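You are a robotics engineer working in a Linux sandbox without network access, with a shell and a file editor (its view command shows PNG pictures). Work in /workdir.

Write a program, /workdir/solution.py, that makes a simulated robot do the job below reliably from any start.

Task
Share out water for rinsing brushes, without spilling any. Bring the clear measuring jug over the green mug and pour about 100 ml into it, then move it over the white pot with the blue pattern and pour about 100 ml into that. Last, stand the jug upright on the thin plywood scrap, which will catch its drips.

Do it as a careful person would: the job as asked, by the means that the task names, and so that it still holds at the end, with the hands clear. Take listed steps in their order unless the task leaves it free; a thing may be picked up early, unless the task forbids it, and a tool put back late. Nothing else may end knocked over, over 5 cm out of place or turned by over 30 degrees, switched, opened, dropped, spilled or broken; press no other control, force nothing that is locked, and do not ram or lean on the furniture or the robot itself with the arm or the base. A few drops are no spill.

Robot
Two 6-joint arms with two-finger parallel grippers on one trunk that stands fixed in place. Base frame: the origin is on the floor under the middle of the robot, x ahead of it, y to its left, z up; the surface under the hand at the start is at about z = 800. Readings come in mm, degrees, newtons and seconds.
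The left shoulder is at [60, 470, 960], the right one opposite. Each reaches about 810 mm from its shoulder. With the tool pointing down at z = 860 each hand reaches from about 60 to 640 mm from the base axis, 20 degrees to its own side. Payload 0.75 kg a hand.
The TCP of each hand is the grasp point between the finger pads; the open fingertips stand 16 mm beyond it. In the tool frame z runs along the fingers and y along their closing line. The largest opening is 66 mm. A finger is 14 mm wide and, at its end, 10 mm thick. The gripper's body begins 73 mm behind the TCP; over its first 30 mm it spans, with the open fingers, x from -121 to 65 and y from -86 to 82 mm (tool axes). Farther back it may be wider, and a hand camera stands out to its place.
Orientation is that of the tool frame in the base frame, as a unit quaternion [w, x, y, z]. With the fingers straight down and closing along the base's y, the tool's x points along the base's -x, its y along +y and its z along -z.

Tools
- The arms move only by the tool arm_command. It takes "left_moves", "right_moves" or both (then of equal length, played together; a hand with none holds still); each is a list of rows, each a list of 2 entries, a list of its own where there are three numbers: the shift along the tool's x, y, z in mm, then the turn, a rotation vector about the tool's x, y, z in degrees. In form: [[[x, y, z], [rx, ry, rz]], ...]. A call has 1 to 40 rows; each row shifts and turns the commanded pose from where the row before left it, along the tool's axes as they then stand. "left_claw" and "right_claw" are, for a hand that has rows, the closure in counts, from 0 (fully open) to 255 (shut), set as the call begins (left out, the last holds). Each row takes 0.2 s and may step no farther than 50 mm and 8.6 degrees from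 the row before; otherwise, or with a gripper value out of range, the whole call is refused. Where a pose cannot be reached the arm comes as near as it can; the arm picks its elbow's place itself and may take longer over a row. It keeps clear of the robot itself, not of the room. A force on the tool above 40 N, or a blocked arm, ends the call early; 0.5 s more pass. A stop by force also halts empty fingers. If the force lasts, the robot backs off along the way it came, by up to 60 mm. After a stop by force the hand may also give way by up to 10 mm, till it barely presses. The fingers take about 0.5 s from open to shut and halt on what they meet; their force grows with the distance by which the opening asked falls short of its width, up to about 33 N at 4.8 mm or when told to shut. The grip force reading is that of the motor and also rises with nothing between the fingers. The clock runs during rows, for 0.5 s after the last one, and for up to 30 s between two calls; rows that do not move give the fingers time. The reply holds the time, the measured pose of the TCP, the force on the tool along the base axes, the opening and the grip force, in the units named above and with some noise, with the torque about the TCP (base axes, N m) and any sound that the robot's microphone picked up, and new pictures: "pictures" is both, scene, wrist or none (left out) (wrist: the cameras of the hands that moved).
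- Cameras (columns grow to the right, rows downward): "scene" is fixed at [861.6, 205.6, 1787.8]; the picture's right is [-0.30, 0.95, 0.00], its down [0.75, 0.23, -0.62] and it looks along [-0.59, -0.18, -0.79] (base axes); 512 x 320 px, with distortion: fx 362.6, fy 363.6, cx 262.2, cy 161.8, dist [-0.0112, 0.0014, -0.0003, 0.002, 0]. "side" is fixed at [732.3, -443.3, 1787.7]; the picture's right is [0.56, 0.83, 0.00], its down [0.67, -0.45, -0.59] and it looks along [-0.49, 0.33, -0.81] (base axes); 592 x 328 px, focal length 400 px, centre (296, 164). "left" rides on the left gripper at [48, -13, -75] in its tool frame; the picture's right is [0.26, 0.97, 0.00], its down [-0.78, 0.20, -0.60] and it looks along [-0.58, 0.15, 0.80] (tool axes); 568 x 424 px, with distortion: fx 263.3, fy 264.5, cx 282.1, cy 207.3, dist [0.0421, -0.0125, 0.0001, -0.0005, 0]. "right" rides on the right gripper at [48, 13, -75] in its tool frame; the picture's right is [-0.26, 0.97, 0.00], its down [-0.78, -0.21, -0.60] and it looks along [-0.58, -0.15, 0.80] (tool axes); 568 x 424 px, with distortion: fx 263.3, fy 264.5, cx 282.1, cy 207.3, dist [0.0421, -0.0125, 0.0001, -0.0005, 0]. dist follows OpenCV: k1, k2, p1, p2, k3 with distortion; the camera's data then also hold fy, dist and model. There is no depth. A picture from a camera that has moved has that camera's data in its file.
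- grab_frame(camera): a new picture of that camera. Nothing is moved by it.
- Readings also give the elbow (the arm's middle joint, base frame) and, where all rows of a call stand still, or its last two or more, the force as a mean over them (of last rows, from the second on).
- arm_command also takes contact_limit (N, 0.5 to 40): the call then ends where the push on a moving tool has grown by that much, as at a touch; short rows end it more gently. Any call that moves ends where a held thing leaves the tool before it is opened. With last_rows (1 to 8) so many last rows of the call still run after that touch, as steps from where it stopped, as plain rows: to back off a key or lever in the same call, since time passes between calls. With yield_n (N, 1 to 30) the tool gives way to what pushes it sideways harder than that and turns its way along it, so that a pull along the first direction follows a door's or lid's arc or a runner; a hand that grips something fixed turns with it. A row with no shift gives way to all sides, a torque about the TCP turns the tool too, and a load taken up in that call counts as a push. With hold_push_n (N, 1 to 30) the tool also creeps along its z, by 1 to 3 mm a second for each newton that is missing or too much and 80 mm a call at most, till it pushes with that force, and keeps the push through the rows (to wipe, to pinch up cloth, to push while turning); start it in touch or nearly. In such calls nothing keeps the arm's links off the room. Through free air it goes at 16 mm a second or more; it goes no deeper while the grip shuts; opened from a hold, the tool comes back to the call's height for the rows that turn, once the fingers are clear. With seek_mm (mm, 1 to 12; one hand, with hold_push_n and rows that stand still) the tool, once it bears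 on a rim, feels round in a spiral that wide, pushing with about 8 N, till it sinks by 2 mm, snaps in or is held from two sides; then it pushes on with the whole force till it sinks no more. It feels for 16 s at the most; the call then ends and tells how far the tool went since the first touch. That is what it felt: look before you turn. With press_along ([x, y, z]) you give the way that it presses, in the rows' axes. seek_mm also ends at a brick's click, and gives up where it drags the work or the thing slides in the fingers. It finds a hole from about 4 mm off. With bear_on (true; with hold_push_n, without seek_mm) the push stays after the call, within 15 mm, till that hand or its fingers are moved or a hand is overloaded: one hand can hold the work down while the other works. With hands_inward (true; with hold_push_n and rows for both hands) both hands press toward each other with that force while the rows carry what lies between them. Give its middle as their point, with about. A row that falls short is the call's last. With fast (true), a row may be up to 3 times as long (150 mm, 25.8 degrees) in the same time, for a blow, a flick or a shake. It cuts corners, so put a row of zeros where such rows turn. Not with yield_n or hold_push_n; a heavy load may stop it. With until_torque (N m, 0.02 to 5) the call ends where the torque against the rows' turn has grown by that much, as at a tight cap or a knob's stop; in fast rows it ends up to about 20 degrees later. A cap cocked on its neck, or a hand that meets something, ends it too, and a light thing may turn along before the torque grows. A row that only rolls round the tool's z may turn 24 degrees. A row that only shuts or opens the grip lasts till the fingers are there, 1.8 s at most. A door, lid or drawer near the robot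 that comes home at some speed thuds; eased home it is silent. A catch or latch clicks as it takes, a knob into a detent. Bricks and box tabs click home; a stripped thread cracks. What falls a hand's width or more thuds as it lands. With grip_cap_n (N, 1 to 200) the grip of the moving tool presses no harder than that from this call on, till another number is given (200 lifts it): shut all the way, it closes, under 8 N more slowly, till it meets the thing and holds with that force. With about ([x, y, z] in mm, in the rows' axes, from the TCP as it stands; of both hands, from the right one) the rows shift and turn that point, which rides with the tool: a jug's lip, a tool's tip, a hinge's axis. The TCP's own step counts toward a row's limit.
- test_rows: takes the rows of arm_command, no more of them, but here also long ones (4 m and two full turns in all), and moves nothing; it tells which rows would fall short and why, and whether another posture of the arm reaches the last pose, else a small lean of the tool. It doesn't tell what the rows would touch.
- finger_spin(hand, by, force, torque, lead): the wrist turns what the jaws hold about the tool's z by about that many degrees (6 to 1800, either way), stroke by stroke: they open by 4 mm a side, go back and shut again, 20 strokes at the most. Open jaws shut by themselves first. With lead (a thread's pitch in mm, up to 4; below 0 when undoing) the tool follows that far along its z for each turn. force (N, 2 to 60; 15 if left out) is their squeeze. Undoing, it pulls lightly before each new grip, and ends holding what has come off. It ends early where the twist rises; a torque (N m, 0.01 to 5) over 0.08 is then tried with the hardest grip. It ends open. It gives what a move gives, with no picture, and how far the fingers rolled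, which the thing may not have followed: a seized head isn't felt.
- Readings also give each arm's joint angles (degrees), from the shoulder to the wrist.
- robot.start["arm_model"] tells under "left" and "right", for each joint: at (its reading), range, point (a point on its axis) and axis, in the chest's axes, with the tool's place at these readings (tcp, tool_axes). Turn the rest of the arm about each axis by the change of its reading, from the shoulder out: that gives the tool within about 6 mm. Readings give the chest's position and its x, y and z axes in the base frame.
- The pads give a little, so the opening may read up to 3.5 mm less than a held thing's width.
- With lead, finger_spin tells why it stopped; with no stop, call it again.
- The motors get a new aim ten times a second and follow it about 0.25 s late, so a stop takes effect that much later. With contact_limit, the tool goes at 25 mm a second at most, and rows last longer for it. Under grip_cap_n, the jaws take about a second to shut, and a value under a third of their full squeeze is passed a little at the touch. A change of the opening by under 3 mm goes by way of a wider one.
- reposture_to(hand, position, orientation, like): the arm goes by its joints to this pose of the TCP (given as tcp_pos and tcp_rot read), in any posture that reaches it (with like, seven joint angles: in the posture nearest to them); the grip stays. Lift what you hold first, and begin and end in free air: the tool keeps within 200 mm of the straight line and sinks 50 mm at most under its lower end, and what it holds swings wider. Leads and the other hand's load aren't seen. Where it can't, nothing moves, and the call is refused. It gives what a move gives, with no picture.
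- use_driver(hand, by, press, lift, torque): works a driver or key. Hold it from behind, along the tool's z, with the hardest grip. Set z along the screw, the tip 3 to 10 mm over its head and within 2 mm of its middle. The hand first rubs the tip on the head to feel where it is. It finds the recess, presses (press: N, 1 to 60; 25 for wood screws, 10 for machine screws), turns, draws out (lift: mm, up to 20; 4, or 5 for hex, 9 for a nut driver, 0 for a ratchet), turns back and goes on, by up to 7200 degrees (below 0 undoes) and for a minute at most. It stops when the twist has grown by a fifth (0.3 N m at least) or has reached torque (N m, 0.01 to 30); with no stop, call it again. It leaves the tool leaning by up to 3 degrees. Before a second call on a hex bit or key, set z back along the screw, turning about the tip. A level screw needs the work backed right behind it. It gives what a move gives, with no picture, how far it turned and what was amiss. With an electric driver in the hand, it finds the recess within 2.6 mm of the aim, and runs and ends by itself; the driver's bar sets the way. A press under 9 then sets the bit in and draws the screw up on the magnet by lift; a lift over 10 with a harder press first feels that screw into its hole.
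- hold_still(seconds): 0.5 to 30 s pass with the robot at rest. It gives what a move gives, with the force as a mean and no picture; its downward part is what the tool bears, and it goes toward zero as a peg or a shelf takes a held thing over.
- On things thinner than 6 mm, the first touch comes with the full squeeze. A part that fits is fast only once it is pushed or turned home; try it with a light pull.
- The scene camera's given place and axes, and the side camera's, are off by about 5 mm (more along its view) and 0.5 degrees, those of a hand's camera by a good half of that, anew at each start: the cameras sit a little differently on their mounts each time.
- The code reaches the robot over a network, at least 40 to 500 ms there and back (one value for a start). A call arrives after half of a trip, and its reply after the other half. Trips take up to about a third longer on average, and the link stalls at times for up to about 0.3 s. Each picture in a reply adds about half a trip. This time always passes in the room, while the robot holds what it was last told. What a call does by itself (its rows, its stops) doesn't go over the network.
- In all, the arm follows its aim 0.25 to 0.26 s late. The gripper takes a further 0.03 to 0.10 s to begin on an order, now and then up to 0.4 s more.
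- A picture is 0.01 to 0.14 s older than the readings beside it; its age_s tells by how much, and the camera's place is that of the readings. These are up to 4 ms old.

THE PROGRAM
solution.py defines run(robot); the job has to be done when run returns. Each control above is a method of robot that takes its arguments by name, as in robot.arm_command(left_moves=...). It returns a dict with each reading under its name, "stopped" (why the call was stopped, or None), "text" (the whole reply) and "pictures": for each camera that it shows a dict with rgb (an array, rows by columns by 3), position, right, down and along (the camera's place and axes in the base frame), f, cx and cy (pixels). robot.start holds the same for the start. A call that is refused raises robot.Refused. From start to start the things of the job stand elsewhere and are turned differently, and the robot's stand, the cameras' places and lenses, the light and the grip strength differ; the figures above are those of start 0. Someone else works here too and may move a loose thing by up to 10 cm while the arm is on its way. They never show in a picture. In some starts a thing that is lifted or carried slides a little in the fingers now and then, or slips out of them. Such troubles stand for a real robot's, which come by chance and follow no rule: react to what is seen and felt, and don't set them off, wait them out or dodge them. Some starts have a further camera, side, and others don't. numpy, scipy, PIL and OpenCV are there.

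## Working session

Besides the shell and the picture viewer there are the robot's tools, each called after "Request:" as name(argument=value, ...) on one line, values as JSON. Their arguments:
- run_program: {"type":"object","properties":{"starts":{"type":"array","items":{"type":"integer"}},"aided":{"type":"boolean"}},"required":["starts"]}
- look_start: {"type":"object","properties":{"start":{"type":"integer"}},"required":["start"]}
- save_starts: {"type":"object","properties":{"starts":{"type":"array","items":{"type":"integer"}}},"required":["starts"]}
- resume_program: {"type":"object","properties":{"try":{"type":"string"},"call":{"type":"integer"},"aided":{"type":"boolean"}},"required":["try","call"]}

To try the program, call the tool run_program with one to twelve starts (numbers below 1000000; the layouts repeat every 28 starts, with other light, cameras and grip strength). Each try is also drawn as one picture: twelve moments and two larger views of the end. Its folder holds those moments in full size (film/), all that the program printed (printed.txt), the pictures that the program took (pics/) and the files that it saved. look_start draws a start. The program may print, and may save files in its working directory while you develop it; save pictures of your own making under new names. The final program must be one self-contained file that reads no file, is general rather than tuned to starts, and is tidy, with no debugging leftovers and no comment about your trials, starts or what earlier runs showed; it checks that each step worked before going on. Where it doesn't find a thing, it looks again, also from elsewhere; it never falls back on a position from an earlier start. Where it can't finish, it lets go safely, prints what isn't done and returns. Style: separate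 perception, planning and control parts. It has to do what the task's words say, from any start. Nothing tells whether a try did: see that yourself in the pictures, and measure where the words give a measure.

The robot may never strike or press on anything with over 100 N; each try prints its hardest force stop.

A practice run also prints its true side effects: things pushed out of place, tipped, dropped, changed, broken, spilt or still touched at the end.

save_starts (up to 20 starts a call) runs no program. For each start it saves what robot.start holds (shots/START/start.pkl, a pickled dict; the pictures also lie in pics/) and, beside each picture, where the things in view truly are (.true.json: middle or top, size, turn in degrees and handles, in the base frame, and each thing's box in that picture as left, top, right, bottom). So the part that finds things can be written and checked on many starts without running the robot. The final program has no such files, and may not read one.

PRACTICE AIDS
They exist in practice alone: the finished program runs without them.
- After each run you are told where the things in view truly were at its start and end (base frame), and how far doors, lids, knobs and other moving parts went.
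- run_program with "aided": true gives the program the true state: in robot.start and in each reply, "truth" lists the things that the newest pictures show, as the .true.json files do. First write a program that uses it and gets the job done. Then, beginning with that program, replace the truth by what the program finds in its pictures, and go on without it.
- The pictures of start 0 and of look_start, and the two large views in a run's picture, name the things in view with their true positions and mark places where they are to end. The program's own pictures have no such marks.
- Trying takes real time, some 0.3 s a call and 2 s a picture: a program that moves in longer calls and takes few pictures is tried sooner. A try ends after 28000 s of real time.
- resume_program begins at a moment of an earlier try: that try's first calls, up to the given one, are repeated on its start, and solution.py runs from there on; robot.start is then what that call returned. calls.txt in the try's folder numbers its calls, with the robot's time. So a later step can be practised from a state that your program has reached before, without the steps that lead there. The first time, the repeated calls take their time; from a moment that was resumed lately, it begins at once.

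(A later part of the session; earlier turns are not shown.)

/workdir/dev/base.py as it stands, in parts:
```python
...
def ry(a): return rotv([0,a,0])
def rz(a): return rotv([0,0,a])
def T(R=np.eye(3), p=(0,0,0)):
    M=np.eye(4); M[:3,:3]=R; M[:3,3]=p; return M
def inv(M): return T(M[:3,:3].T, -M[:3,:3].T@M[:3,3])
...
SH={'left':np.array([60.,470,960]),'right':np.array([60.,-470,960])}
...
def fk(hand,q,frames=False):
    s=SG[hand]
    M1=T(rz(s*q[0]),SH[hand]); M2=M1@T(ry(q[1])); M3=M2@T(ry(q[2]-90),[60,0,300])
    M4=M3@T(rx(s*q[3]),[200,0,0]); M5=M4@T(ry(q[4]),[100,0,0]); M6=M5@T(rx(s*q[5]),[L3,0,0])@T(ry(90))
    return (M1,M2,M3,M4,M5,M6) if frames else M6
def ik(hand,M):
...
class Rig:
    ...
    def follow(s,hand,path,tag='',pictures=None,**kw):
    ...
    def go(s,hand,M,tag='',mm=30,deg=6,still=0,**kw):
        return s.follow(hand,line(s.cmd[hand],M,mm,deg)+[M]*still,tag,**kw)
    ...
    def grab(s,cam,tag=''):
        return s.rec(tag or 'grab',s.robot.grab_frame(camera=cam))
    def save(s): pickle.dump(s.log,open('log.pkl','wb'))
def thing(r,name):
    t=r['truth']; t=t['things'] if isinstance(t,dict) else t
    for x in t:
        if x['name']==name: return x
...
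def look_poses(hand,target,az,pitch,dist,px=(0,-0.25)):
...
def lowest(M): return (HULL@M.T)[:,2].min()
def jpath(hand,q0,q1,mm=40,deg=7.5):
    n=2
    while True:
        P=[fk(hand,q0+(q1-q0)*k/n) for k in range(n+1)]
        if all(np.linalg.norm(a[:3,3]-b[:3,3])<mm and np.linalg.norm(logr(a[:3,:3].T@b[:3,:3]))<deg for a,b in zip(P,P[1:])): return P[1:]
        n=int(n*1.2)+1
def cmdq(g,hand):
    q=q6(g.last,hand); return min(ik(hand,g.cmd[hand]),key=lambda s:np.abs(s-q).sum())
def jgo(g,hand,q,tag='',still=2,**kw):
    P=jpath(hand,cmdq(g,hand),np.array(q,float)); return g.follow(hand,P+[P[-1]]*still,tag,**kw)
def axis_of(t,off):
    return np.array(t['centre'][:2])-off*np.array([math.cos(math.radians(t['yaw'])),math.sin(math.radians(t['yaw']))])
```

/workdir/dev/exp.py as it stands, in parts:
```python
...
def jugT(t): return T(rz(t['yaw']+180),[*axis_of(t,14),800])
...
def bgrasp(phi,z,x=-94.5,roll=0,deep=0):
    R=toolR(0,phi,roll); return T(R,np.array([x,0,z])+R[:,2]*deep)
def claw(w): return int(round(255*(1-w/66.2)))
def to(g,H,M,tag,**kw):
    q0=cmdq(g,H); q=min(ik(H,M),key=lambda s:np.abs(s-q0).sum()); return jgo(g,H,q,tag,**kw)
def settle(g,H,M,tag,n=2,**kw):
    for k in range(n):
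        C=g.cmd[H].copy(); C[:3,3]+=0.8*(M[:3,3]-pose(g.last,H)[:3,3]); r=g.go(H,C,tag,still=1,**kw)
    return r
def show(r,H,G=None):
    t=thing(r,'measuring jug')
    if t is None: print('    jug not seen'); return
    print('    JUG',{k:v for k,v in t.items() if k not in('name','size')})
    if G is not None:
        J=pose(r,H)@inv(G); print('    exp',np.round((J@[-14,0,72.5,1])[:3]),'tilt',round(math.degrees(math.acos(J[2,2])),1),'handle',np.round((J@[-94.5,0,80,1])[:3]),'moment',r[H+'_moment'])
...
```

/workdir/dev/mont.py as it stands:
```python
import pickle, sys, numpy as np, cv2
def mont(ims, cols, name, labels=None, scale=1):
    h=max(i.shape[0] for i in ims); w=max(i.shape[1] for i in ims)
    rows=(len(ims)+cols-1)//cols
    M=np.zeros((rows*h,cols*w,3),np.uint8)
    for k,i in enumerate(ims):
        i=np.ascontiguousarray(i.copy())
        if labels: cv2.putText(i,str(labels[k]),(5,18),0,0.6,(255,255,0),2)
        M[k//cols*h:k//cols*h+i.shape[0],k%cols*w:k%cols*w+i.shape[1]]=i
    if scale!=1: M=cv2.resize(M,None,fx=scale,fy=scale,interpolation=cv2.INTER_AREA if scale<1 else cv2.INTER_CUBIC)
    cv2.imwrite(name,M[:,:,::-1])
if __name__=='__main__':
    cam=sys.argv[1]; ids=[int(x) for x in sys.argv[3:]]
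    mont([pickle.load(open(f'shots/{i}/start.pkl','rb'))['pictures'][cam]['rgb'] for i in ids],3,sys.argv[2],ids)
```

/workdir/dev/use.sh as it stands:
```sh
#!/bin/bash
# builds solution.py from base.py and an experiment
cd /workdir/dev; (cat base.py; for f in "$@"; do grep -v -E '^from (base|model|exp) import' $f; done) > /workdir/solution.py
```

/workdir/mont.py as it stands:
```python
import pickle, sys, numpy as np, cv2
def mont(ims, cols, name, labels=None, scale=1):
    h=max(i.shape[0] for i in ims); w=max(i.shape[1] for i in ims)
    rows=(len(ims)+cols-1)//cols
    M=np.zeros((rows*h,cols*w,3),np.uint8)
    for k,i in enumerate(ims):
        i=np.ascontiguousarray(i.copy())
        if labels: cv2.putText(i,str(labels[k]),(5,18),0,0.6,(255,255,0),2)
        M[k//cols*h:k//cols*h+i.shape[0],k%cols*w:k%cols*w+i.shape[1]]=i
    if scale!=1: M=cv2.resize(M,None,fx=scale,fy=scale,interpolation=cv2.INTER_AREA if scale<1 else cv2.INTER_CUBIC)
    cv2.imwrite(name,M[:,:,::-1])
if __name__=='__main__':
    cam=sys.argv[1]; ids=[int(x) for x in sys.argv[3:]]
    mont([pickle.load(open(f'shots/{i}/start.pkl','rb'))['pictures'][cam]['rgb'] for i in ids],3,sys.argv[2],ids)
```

View /workdir/runs/006_start18/film.png

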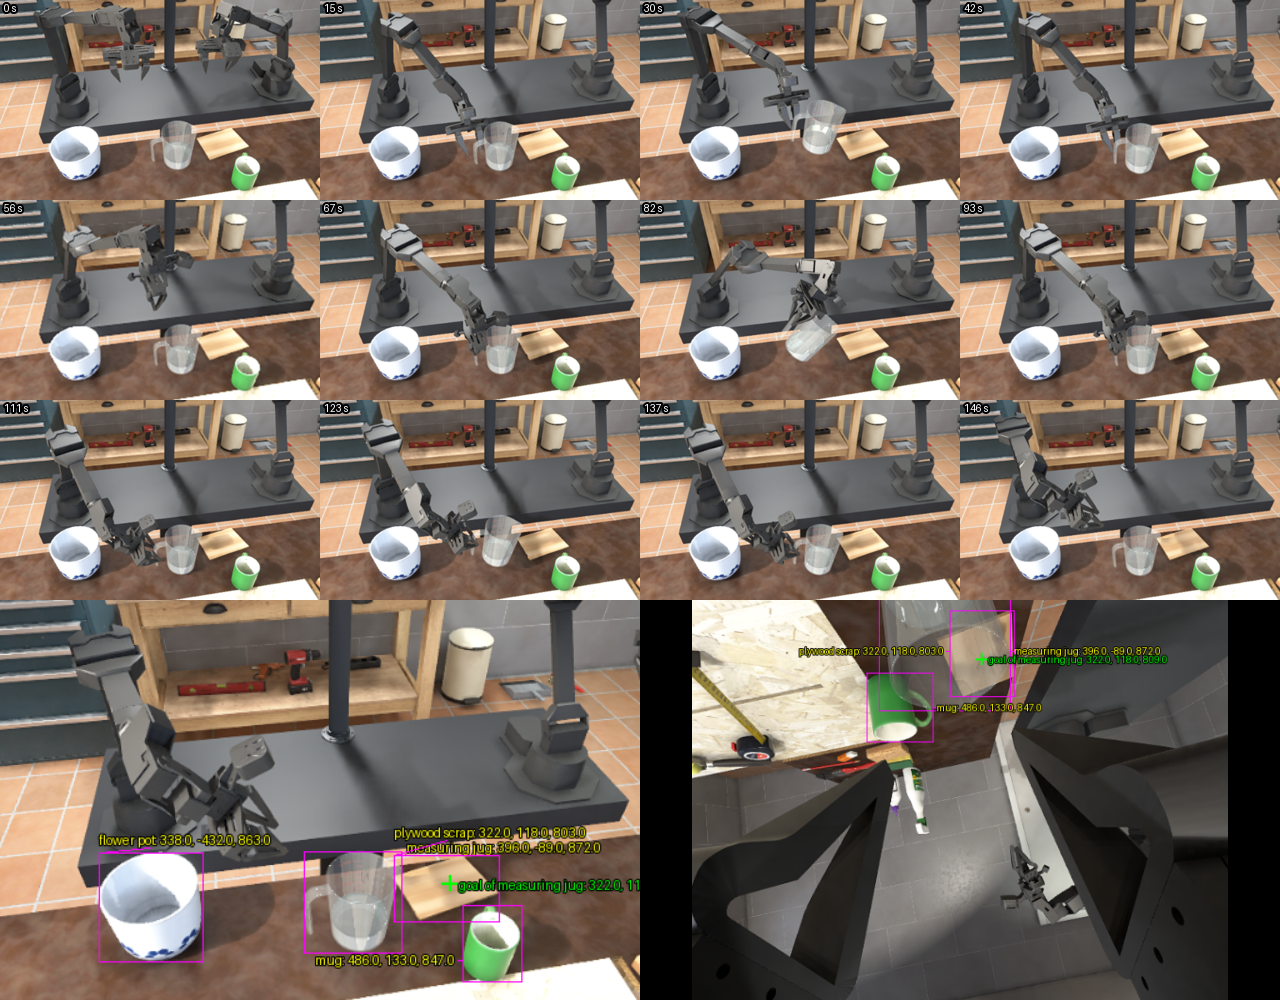

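```bash
cd /workdir/dev; cat > s4.py <<'E'
from exp import *
import json
for i in range(28):
    t={x['name']:x for x in json.load(open(f'/workdir/shots/{i}/pics/000_scene.true.json'))['things']}
    j=axis_of(t['measuring jug'],14); h=np.array(t['measuring jug']['handles'][0][:2]); m=axis_of(t['mug'],19); p=np.array(t['flower pot']['centre'][:2]); w=np.array(t['plywood scrap']['centre'][:2])
    d=lambda a:f"{np.linalg.norm(a-SH['right'][:2]):4.0f}/{np.linalg.norm(a-SH['left'][:2]):4.0f}"
    print(i,'jug',d(j),'handle',d(h),'mug',d(m),'pot',d(p),'ply',d(w),' mug-ply %.0f jug-mug %.0f jug-pot %.0f'%(np.linalg.norm(m-w),np.linalg.norm(m-j),np.linalg.norm(p-j)))
E
python3 s4.py
```

```text
0 jug  512/ 721 handle  553/ 804 mug  507/ 548 pot  323/ 939 ply  701/ 381  mug-ply 207 jug-mug 188 jug-pot 284
1 jug  483/ 779 handle  523/ 689 mug  700/ 588 pot  359/1047 ply  644/ 452  mug-ply 165 jug-mug 278 jug-pot 319
2 jug  552/ 701 handle  578/ 607 mug  718/ 478 pot  319/ 957 ply  683/ 383  mug-ply 121 jug-mug 257 jug-pot 346
3 jug  567/ 738 handle  661/ 730 mug  618/ 534 pot  470/ 920 ply  813/ 430  mug-ply 205 jug-mug 205 jug-pot 214
4 jug  573/ 671 handle  535/ 597 mug  712/ 498 pot  493/ 875 ply  859/ 357  mug-ply 193 jug-mug 206 jug-pot 218
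5 jug  522/ 696 handle  496/ 789 mug  689/ 512 pot  250/ 897 ply  578/ 456  mug-ply 160 jug-mug 226 jug-pot 316
6 jug  463/ 714 handle  371/ 761 mug  776/ 542 pot  450/ 961 ply  682/ 398  mug-ply 194 jug-mug 339 jug-pot 247
7 jug  484/ 622 handle  484/ 543 mug  669/ 462 pot  438/ 929 ply  832/ 383  mug-ply 168 jug-mug 207 jug-pot 307
8 jug  548/ 685 handle  453/ 698 mug  822/ 519 pot  413/ 943 ply  664/ 410  mug-ply 215 jug-mug 311 jug-pot 292
9 jug  465/ 646 handle  379/ 657 mug  651/ 557 pot  458/ 940 ply  784/ 399  mug-ply 189 jug-mug 189 jug-pot 295
10 jug  614/ 778 handle  559/ 701 mug  684/ 626 pot  400/ 878 ply  692/ 424  mug-ply 205 jug-mug 169 jug-pot 243
11 jug  468/ 600 handle  543/ 509 mug  709/ 581 pot  473/ 936 ply  678/ 412  mug-ply 186 jug-mug 247 jug-pot 341
12 jug  603/ 721 handle  537/ 787 mug  728/ 571 pot  411/ 989 ply  681/ 435  mug-ply 157 jug-mug 192 jug-pot 352
13 jug  551/ 678 handle  631/ 616 mug  724/ 466 pot  367/ 900 ply  681/ 380  mug-ply 117 jug-mug 249 jug-pot 279
14 jug  449/ 654 handle  399/ 617 mug  657/ 581 pot  434/ 967 ply  619/ 479  mug-ply 125 jug-mug 209 jug-pot 313
15 jug  532/ 665 handle  508/ 587 mug  664/ 545 pot  494/ 998 ply  877/ 470  mug-ply 223 jug-mug 161 jug-pot 338
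16 jug  496/ 594 handle  586/ 527 mug  721/ 571 pot  414/ 955 ply  728/ 380  mug-ply 193 jug-mug 228 jug-pot 362
17 jug  462/ 655 handle  438/ 591 mug  651/ 591 pot  386/ 952 ply  756/ 392  mug-ply 209 jug-mug 190 jug-pot 301
18 jug  498/ 629 handle  439/ 717 mug  744/ 561 pot  281/ 944 ply  644/ 439  mug-ply 182 jug-mug 246 jug-pot 355
19 jug  436/ 663 handle  344/ 724 mug  680/ 622 pot  383/ 926 ply  602/ 491  mug-ply 175 jug-mug 245 jug-pot 264
20 jug  462/ 778 handle  421/ 704 mug  661/ 638 pot  316/ 987 ply  792/ 358  mug-ply 293 jug-mug 234 jug-pot 264
21 jug  520/ 709 handle  427/ 721 mug  721/ 534 pot  376/ 912 ply  684/ 385  mug-ply 172 jug-mug 249 jug-pot 245
22 jug  600/ 617 handle  535/ 695 mug  808/ 572 pot  482/ 825 ply  814/ 377  mug-ply 195 jug-mug 211 jug-pot 230
23 jug  461/ 778 handle  544/ 824 mug  604/ 562 pot  372/1002 ply  762/ 466  mug-ply 170 jug-mug 237 jug-pot 251
24 jug  537/ 686 handle  493/ 774 mug  659/ 449 pot  461/ 909 ply  797/ 385  mug-ply 140 jug-mug 242 jug-pot 235
25 jug  379/ 710 handle  387/ 798 mug  622/ 651 pot  450/1020 ply  717/ 494  mug-ply 174 jug-mug 244 jug-pot 318
26 jug  480/ 718 handle  558/ 650 mug  736/ 610 pot  406/ 937 ply  705/ 421  mug-ply 199 jug-mug 269 jug-pot 230
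27 jug  509/ 755 handle  448/ 696 mug  652/ 633 pot  463/ 980 ply  602/ 461  mug-ply 204 jug-mug 181 jug-pot 237
```

```bash
cd /workdir/dev; cat >> exp.py <<'E'
LIP=np.array([71.5,0,145])
def pourT(lip,az,tilt):
    R=rz(az)@ry(tilt); return T(R,np.array(lip)-R@LIP)
def looks(g,H,target,az,pitch,dist,px=(0,-.15),**kw):
    q0=cmdq(g,H); c2=look_poses(H,target,az,pitch,dist,px)
    if not c2: print('no look',az,pitch,dist); return
    M,q=min(c2,key=lambda m:np.abs(m[1]-q0).sum()*.3+abs(m[1][3])); return jgo(g,H,q,'look',pictures='wrist')
E
cat > e5.py <<'E'
from exp import *
def run(robot):
    g=Rig(robot); H='right'
    jgo(g,'left',[0,-30,95,0,100,0],'park')
    G=bgrasp(90,110,roll=180); J=jugT(thing(robot.start,'measuring jug')); M=J@G; pre=M@T(p=[0,0,-90])
    to(g,H,pre,'above',pictures='wrist',**{H+'_claw':claw(60)})
    g.go(H,M,'in',mm=10,still=1); settle(g,H,M,'in',1,pictures='wrist')
    r=g.go(H,g.cmd[H],'close',still=4,pictures='both',**{H+'_claw':255}); show(r,H,G)
    r=g.go(H,T(p=[0,0,170])@g.cmd[H],'lift',mm=10,still=2,pictures='both'); show(r,H,G)
    lip=[360,-432,962]
    r=to(g,H,pourT([360,-432,1060],180,30)@G,'over',pictures='both'); show(r,H,G)
    r=g.go(H,pourT(lip,180,50)@G,'pre',mm=10,deg=2,still=2,pictures='both'); show(r,H,G)
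    looks(g,'left',[440,-432,970],-92,22,320,(0,-.25))
    for a in (56,60,62,64,66,68,70):
        r=g.go(H,pourT(lip,180,a)@G,f'tilt{a}',deg=1,still=1,pictures='both'); show(r,H,G); g.grab('left',f'a{a}')
        r=g.go(H,g.cmd[H],f'hold{a}',still=12,pictures='scene'); show(r,H,G); g.grab('left',f'b{a}')
    r=g.go(H,pourT(lip,180,50)@G,'back',mm=10,deg=2,still=2,pictures='both'); show(r,H,G); g.grab('left')
    r=g.go(H,pourT([360,-432,1100],180,0)@G,'up',mm=10,deg=3,still=2,pictures='both'); show(r,H,G); g.grab('left')
    g.save()
E
./use.sh exp.py e5.py; python3 - <<'E'
import sys; sys.path.insert(0,'/workdir/dev')
from exp import *
J=T(rz(98),[368,-78,800]); G=bgrasp(90,110,roll=180)
for M in (J@G,T(p=[0,0,170])@J@G,pourT([360,-432,1060],180,30)@G,pourT([360,-432,962],180,50)@G,pourT([360,-432,962],180,70)@G,pourT([360,-432,1100],180,0)@G): print(np.round(ik('right',M)[:1]))
print([np.round(q) for M,q in look_poses('left',[440,-432,970],-92,22,320)][::3])
E
```

```text
[[ 43.  20.  92.   0.  68. 125.]]
[[ 43.  16.  64.   0.  99. 125.]]
[[ 6.  1. 84. -3. 65.  7.]]
[[  8. -13. 117. -13.  27.  17.]]
[[ 11. -27. 133. -64.  11.  68.]]
[[  5.  23.  57.   0. 100.   5.]]
[array([ 58.,  58.,  30.,  52.,  19., 166.])]
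```

```bash
cd /workdir/dev; sed -i 's/,180,\([0-9a]*\))@G/,-140,\1)@G/g; s/\[360,-432,/[353,-419,/g; s/\[440,-432,970\],-92,22,320/[410,-370,970],-75,22,320/' e5.py; ./use.sh exp.py e5.py; python3 - <<'E'
import sys; sys.path.insert(0,'/workdir/dev')
from exp import *
J=T(rz(98),[368,-78,800]); G=bgrasp(90,110,roll=180)
for M in (pourT([353,-419,1060],-140,30)@G,pourT([353,-419,962],-140,50)@G,pourT([353,-419,962],-140,70)@G,pourT([353,-419,1100],-140,0)@G): print(np.round(ik('right',M)[:1]))
print([np.round(q) for M,q in look_poses('left',[410,-370,970],-75,22,320)][::3])
E
grep -n pourT e5.py | cut -c1-90
```

```text
[[ 15.  -1.  87.  13.  68. -27.]]
[[  8. -13. 117.  41.  39. -56.]]
[[ -3. -25. 131.  78.  41. -92.]]
[[ 21.  18.  64.  -0.  97. -19.]]
[array([ 69.,  44.,  34., -12.,  51., -49.]), array([ 72.,  37.,  54., -34.,  33., -55.]), array([ 72.,  34.,  68., -75.,  20., -42.]), array([  69.,   33.,   77., -139.,   18.,   -7.]), array([ 61.,  36.,  80., 151.,  29.,  12.]), array([ 56.,  38.,  73., 119.,  35.,  13.]), array([53., 42., 60., 89., 41., 13.]), array([52., 46., 43., 63., 50., 13.])]
11:    r=to(g,H,pourT([353,-419,1060],-140,30)@G,'over',pictures='both'); show(r,H,G)
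12:    r=g.go(H,pourT(lip,-140,50)@G,'pre',mm=10,deg=2,still=2,pictures='both'); show(r,H,
15:        r=g.go(H,pourT(lip,-140,a)@G,f'tilt{a}',deg=1,still=1,pictures='both'); show(r,
17:    r=g.go(H,pourT(lip,-140,50)@G,'back',mm=10,deg=2,still=2,pictures='both'); show(r,H
18:    r=g.go(H,pourT([353,-419,1100],-140,0)@G,'up',mm=10,deg=3,still=2,pictures='both');
```

Request:
run_program(starts=[18], aided=true)

```text
start 18: the program ran to its end; ended at 91 s after 41 calls; force stops 0; side effects: jug is still touched; picture: runs/007_start18/film.png
truly, at the start (base frame, mm): measuring jug middle [370.0, -92.0, 872.0], turned -82.0 degrees; mug middle [486.0, 133.0, 847.0], turned 161.0 degrees; flower pot middle [338.0, -432.0, 863.0], turned 71.0 degrees; plywood scrap middle [322.0, 118.0, 803.0], turned -80.0 degrees
truly, at the end (base frame, mm): measuring jug middle [424.0, -360.0, 1016.0], turned 40.0 degrees; mug middle [486.0, 133.0, 847.0], turned 161.0 degrees; flower pot middle [328.0, -438.0, 863.0], turned 73.0 degrees; plywood scrap middle [322.0, 118.0, 803.0], turned -80.0 degrees
truly, parts that move: measuring tape hook slides from 0 (shut) to 50 (open) mm: 50 at the start, 50 to 50 on the way, 50 at the end; measuring tape slides from 0 (shut) to 50 (open) mm: 50 at the start, 50 to 50 on the way, 50 at the end; spray bottle trigger turns from 0 (shut) to 20 (open) degrees: -0 at the start, -0 to -0 on the way, -0 at the end
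[[452.0, -336.0, 1073.0]]}
    exp [ 430. -353. 1000.] tilt 64.7 handle [ 452. -337. 1076.] moment [-0.06, 0.11, 0.29]
tilt68         t=70.2 cmd [ 425.5 -358.2 1102.8] err [ 3.7 -0.5 -8.5] rot [-0.6  1.2  1.1] q [ -2.1 -21.9 128.9  74.   40.5 -88.2] F [14.1, 1.4, 0.1] w 21.9 gf 33.2
    JUG {'centre': [429.0, -356.0, 1003.0], 'yaw': 38.0, 'tilt': 67, 'foot_top_z': [894.0, 1112.0], 'handles': [[449.0, -340.0, 1079.0]]}
    exp [ 430. -356. 1006.] tilt 66.8 handle [ 450. -341. 1082.] moment [-0.28, -0.08, -0.27]
hold68         t=74.5 cmd [ 425.5 -358.2 1102.8] err [ 2.9 -0.4 -9.3] rot [-0.7  1.2  1.1] q [ -2.1 -22.  129.1  74.1  40.6 -88.2] F [11.6, 1.6, -1.8] w 21.9 gf 32.9
    JUG {'centre': [428.0, -355.0, 1002.0], 'yaw': 38.0, 'tilt': 67, 'foot_top_z': [893.0, 1111.0], 'handles': [[449.0, -340.0, 1079.0]]}
    exp [ 429. -355. 1005.] tilt 66.8 handle [ 449. -341. 1082.] moment [-0.23, -0.01, -0.22]
tilt70         t=76.5 cmd [ 421.7 -361.4 1106. ] err [ 3.8 -0.  -8. ] rot [-0.4  1.2  0.7] q [ -3.  -23.1 130.3  77.3  41.  -91.5] F [14.5, 0.9, 0.9] w 21.9 gf 32.7
    JUG {'centre': [428.0, -357.0, 1007.0], 'yaw': 39.0, 'tilt': 69, 'foot_top_z': [899.0, 1114.0], 'handles': [[446.0, -343.0, 1084.0]]}
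    exp [ 429. -357. 1009.] tilt 68.9 handle [ 447. -343. 1087.] moment [-0.25, 0.02, -0.17]
hold70         t=80.7 cmd [ 421.7 -361.4 1106. ] err [ 3.1 -0.7 -7.7] rot [-0.4  0.9  0.7] q [ -3.4 -23.1 130.5  77.8  41.4 -92.1] F [11.6, 1.0, -0.3] w 21.9 gf 33.1
    JUG {'centre': [428.0, -357.0, 1007.0], 'yaw': 39.0, 'tilt': 69, 'foot_top_z': [900.0, 1114.0], 'handles': [[445.0, -343.0, 1084.0]]}
    exp [ 429. -357. 1010.] tilt 69.1 handle [ 446. -344. 1088.] moment [-0.22, 0.01, -0.19]
back           t=84.5 cmd [ 455.3 -333.2 1066.7] err [-2.   0.7  3.1] rot [-0.2 -0.8  0.5] q [  7.8 -13.9 117.3  41.8  38.6 -56.3] F [-10.6, 0.2, -4.1] w 21.9 gf 32.9
    JUG {'centre': [436.0, -346.0, 982.0], 'yaw': 40.0, 'tilt': 51, 'foot_top_z': [869.0, 1095.0], 'handles': [[471.0, -317.0, 1049.0]]}
    exp [ 436. -346.  984.] tilt 50.8 handle [ 471. -317. 1051.] moment [0.07, -0.17, -0.27]
up             t=89.9 cmd [ 480.2 -312.3 1065. ] err [-0.1 -0.2 -2.9] rot [-0.5 -0.2 -0.1] q [ 20.3  18.4  64.8   0.6  97.  -19.9] F [-20.0, -7.8, -15.1] w 21.9 gf 33.2
    JUG {'centre': [423.0, -361.0, 1016.0], 'yaw': 40.0, 'tilt': 6, 'foot_top_z': [935.0, 1097.0], 'handles': [[484.0, -310.0, 1031.0]]}
    exp [ 418. -364. 1024.] tilt 0.6 handle [ 480. -312. 1032.] moment [0.38, -0.5, 0.04]
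```

```bash
cd /workdir/dev; cat > pr.sh <<'E'
sed -E "s/'foot_top_z': \[[^]]*\], //; s/ q \[[^]]*\]//; s/ F \[[^]]*\]//; s/\.0([],])/\1/g; s/ moment.*//" /workdir/runs/$1/printed.txt
E
chmod +x pr.sh; ./pr.sh 007_start18 | paste - - - | sed -E 's/ +/ /g; s/cmd \[[^]]*\]//g; s/.handles.: [^}]*//g; s/handle \[[^]]*\]//g' | cut -c1-210 | head -14; python3 - <<'E'
import pickle, numpy as np, cv2
from mont import mont
log=pickle.load(open('/workdir/runs/007_start18/log.pkl','rb'))
ims=[];lab=[]
for k,(tag,cmd,r) in enumerate(log):
    if 'left' in r.get('pictures',{}) and tag in('look','b60','a64','b64','a68','b68','b70','grab'): ims.append(r['pictures']['left']['rgb']); lab.append(tag)
mont(ims,3,'/workdir/tmp/a.png',lab)
E
```

```text
park t=4.0  err [ 2.2 2.2 -2.2] rot [ 1.3 0.7 -0.2] w 66.0 gf 0.0	above t=7.4  err [-0.8 -0.8 2.4] rot [-0. 0.2 -0.3] w 60.2 gf 0.1	in t=10.6  err [1.2 1. 4.9] rot [-0.4 0.4 -0.2] w 60.2 gf 0.1
in t=11.8  err [1.2 1.1 5.2] rot [-0.4 0.4 -0.2] w 60.2 gf 0.1	close t=14.0  err [0.7 0.6 4.3] rot [-0.2 0.3 -0.2] w 21.9 gf 33.1	 JUG {'centre': [369, -92, 873], 'yaw': -81, 'tilt': 1, }
 exp [370. -92. 873.] tilt 0.4 	lift t=18.9  err [ 1.6 1.6 -17.2] rot [ 1.8 -1.3 -0.1] w 21.9 gf 33.0	 JUG {'centre': [371, -92, 1018], 'yaw': -82, 'tilt': 2, }
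 exp [ 369. -92. 1020.] tilt 2.2 	over t=24.7  err [ 4.6 0.8 -16.2] rot [-1. 2.1 0.8] w 21.9 gf 32.9	 JUG {'centre': [441, -347, 1025], 'yaw': 39, 'tilt': 28, }
 exp [ 439. -348. 1026.] tilt 27.9 	pre t=28.4  err [2.4 2.1 0.4] rot [-0.7 0. -0.1] w 21.9 gf 33.0	 JUG {'centre': [440, -346, 980], 'yaw': 41, 'tilt': 50, }
 exp [ 440. -346. 981.] tilt 50.0 	look t=35.1  err [0.2 1.5 2.8] rot [ 0.1 0.4 -0.2] w 66.0 gf 0.1	tilt56 t=37.6  err [ 3.1 1.8 -6.9] rot [-0.8 0.8 0.2] w 21.9 gf 33.1
 JUG {'centre': [437, -348, 984], 'yaw': 40, 'tilt': 55, }	 exp [ 437. -348. 986.] tilt 55.2 	hold56 t=42.0  err [ 2.7 1.7 -6.8] rot [-0.7 0.7 0.2] w 21.9 gf 33.3
 JUG {'centre': [437, -348, 984], 'yaw': 40, 'tilt': 55, }	 exp [ 437. -348. 986.] tilt 55.3 	tilt60 t=44.3  err [ 3.3 0.8 -11.3] rot [-0.8 1.1 0.7] w 21.9 gf 33.1
 JUG {'centre': [435, -351, 987], 'yaw': 39, 'tilt': 59, }	 exp [ 435. -350. 989.] tilt 58.9 	hold60 t=48.5  err [ 3. 0.5 -11.1] rot [-0.8 0.9 0.7] w 21.9 gf 32.9
 JUG {'centre': [434, -351, 987], 'yaw': 39, 'tilt': 59, }	 exp [ 435. -351. 989.] tilt 59.1 	tilt62 t=50.7  err [ 2.7 0.6 -11. ] rot [-0.9 1.3 0.8] w 21.9 gf 33.1
 JUG {'centre': [433, -352, 990], 'yaw': 39, 'tilt': 61, }	 exp [ 433. -351. 993.] tilt 60.7 	hold62 t=55.0  err [ 1.7 0.4 -11.6] rot [-0.9 1.3 0.9] w 21.9 gf 33.0
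 JUG {'centre': [432, -352, 990], 'yaw': 39, 'tilt': 61, }	 exp [ 432. -352. 992.] tilt 60.7 	tilt64 t=57.2  err [ 3.6 0.1 -11.7] rot [-0.5 1.3 0.9] w 21.9 gf 33.0
 JUG {'centre': [432, -353, 993], 'yaw': 39, 'tilt': 62, }	 exp [ 433. -353. 995.] tilt 62.7 	hold64 t=61.5  err [ 3. -0.1 -11.9] rot [-0.5 1.4 0.9] w 21.9 gf 33.0
 JUG {'centre': [431, -354, 993], 'yaw': 39, 'tilt': 62, }	 exp [ 432. -353. 995.] tilt 62.6 	tilt66 t=63.7  err [ 2.9 0.9 -10.2] rot [-0.8 1.3 1. ] w 21.9 gf 32.7
```

View /workdir/tmp/a.png

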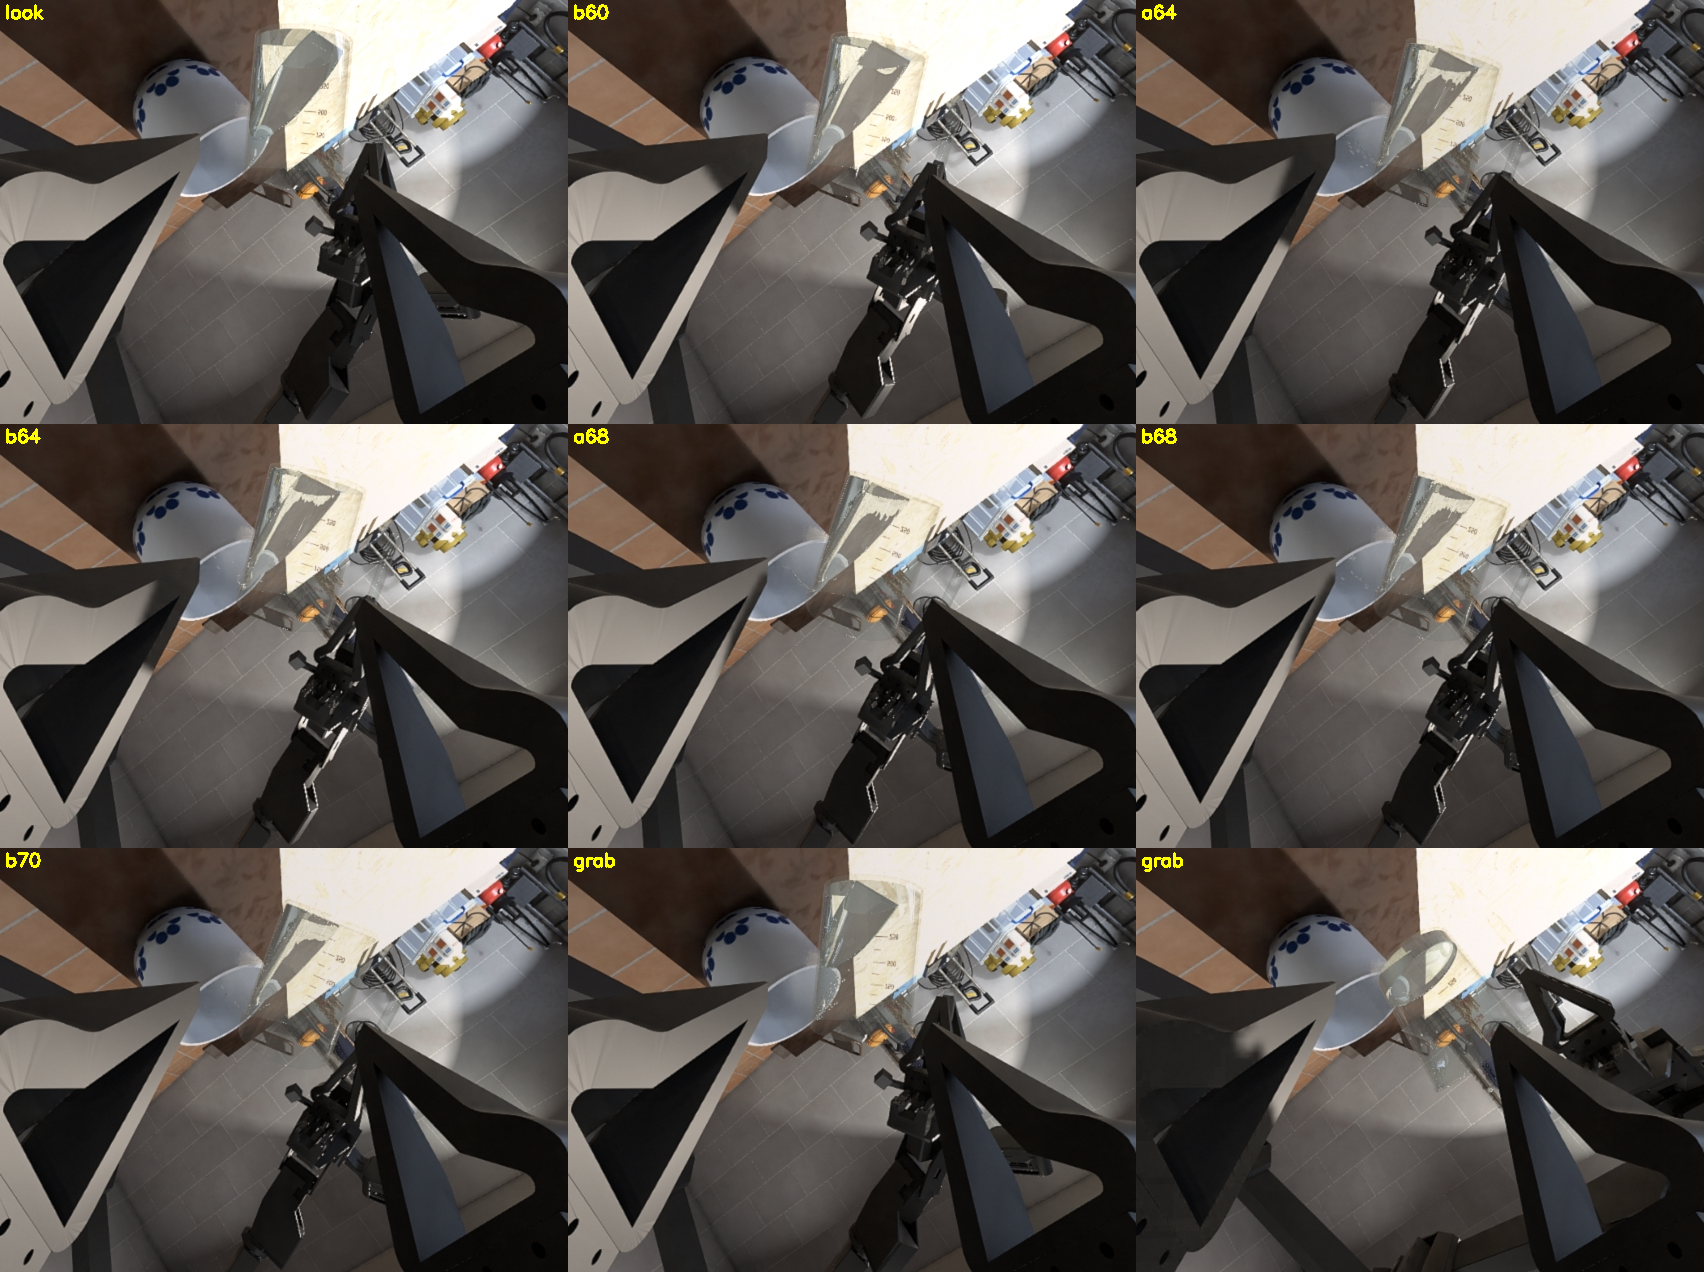

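```bash
cd /workdir/dev; python3 - <<'E'
import pickle, numpy as np, cv2
from mont import mont
log=pickle.load(open('/workdir/runs/007_start18/log.pkl','rb'))
ims=[];lab=[]
for k,(tag,cmd,r) in enumerate(log):
    if 'left' in r.get('pictures',{}) and tag in('b60','a62','b62','a64','b64','a66','b66','a68','b68','a70','b70'): 
        ims.append(cv2.resize(r['pictures']['left']['rgb'][115:200,185:285],None,fx=3.6,fy=3.6,interpolation=cv2.INTER_CUBIC)); lab.append(tag)
    if tag=='hold70': ex=r['pictures']['right']['rgb']
ims.append(cv2.resize(ex,(360,270))); lab.append('holder')
mont(ims,4,'/workdir/tmp/a.png',lab)
E
```

```text
Traceback (most recent call last):
  File "<stdin>", line 8, in <module>
KeyError: 'right'
```

```bash
cd /workdir/dev; python3 - <<'E'
import pickle, numpy as np, cv2
from mont import mont
log=pickle.load(open('/workdir/runs/007_start18/log.pkl','rb'))
ims=[];lab=[]
for k,(tag,cmd,r) in enumerate(log):
    if 'left' in r.get('pictures',{}) and tag in('b60','a62','b62','a64','b64','a66','b66','a68','b68'): 
        ims.append(cv2.resize(r['pictures']['left']['rgb'][115:200,185:285],None,fx=3.6,fy=3.6,interpolation=cv2.INTER_CUBIC)); lab.append(tag)
for k,(tag,cmd,r) in enumerate(log):
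    if tag in('close','lift','tilt70'): ims.append(cv2.resize(r['pictures']['right']['rgb'],(360,270))); lab.append(tag)
mont(ims,4,'/workdir/tmp/a.png',lab)
E
```

```text
(no output)
```

View /workdir/tmp/a.png

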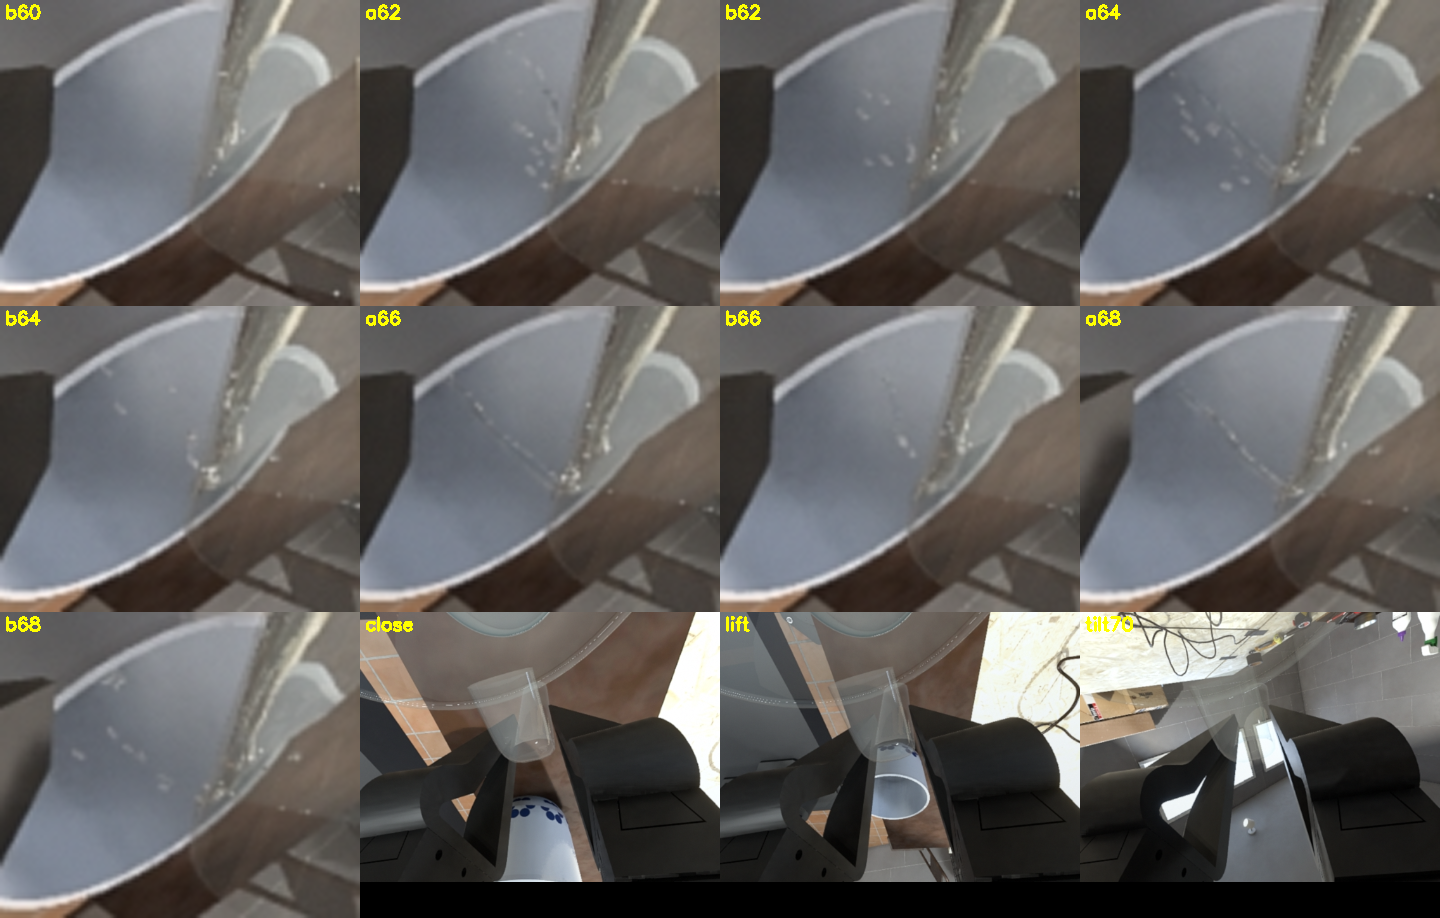

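```bash
cd /workdir/dev; cat > e6.py <<'E'
from exp import *
def run(robot):
    g=Rig(robot); H='right'; rng=np.random.default_rng(1)
    jgo(g,'left',[0,-30,95,0,100,0],'park',pictures='scene')
    J=jugT(thing(g.last,'measuring jug'))
    G=min([bgrasp(90,108,roll=r) for r in (0,180)],key=lambda G:abs(ik(H,J@G)[0][5]))
    M=J@G; pre=M@T(p=[0,0,-90])
    to(g,H,pre,'above',pictures='wrist',**{H+'_claw':claw(62)})
    g.go(H,M,'in',mm=10,still=1); settle(g,H,M,'in',1)
    r=g.go(H,g.cmd[H],'close',still=4,pictures='scene',**{H+'_claw':255}); show(r,H,G)
    M0=g.cmd[H].copy()
    r=g.go(H,T(p=[0,0,170])@g.cmd[H],'lift',mm=10,still=2); show(r,H,G)
    r=g.grab('scene'); print(thing(r,'measuring jug'))
    qh=cmdq(g,H); n=0
    JP=np.array([[x,y,z,1] for x in(-60,72) for y in(-60,60) for z in (0,145)],float)
    def ok(P):
        Jg=P@inv(G); return Jg[2,2]>math.cos(math.radians(42)) and (JP@Jg.T)[:,2].min()>950 and lowest(P)>960 and Jg[0,3]>250 and -480<Jg[1,3]<100
    while n<36:
        q=np.array([rng.uniform(-5,70),rng.uniform(-25,55),rng.uniform(25,125),rng.uniform(-60,60),rng.uniform(30,118),rng.uniform(-160,160)])
        if not ok(fk(H,q)): continue
        q0=cmdq(g,H)
        if np.abs(q-q0).max()>130 or not all(ok(P) for P in jpath(H,q0,q)[1:]): continue
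        P=jpath(H,q0,q,22,5); r=g.follow(H,P+[P[-1]]*3,'cal',pictures='scene'); n+=1
    g.save()
E
./use.sh exp.py e6.py
```

```text
(no output)
```

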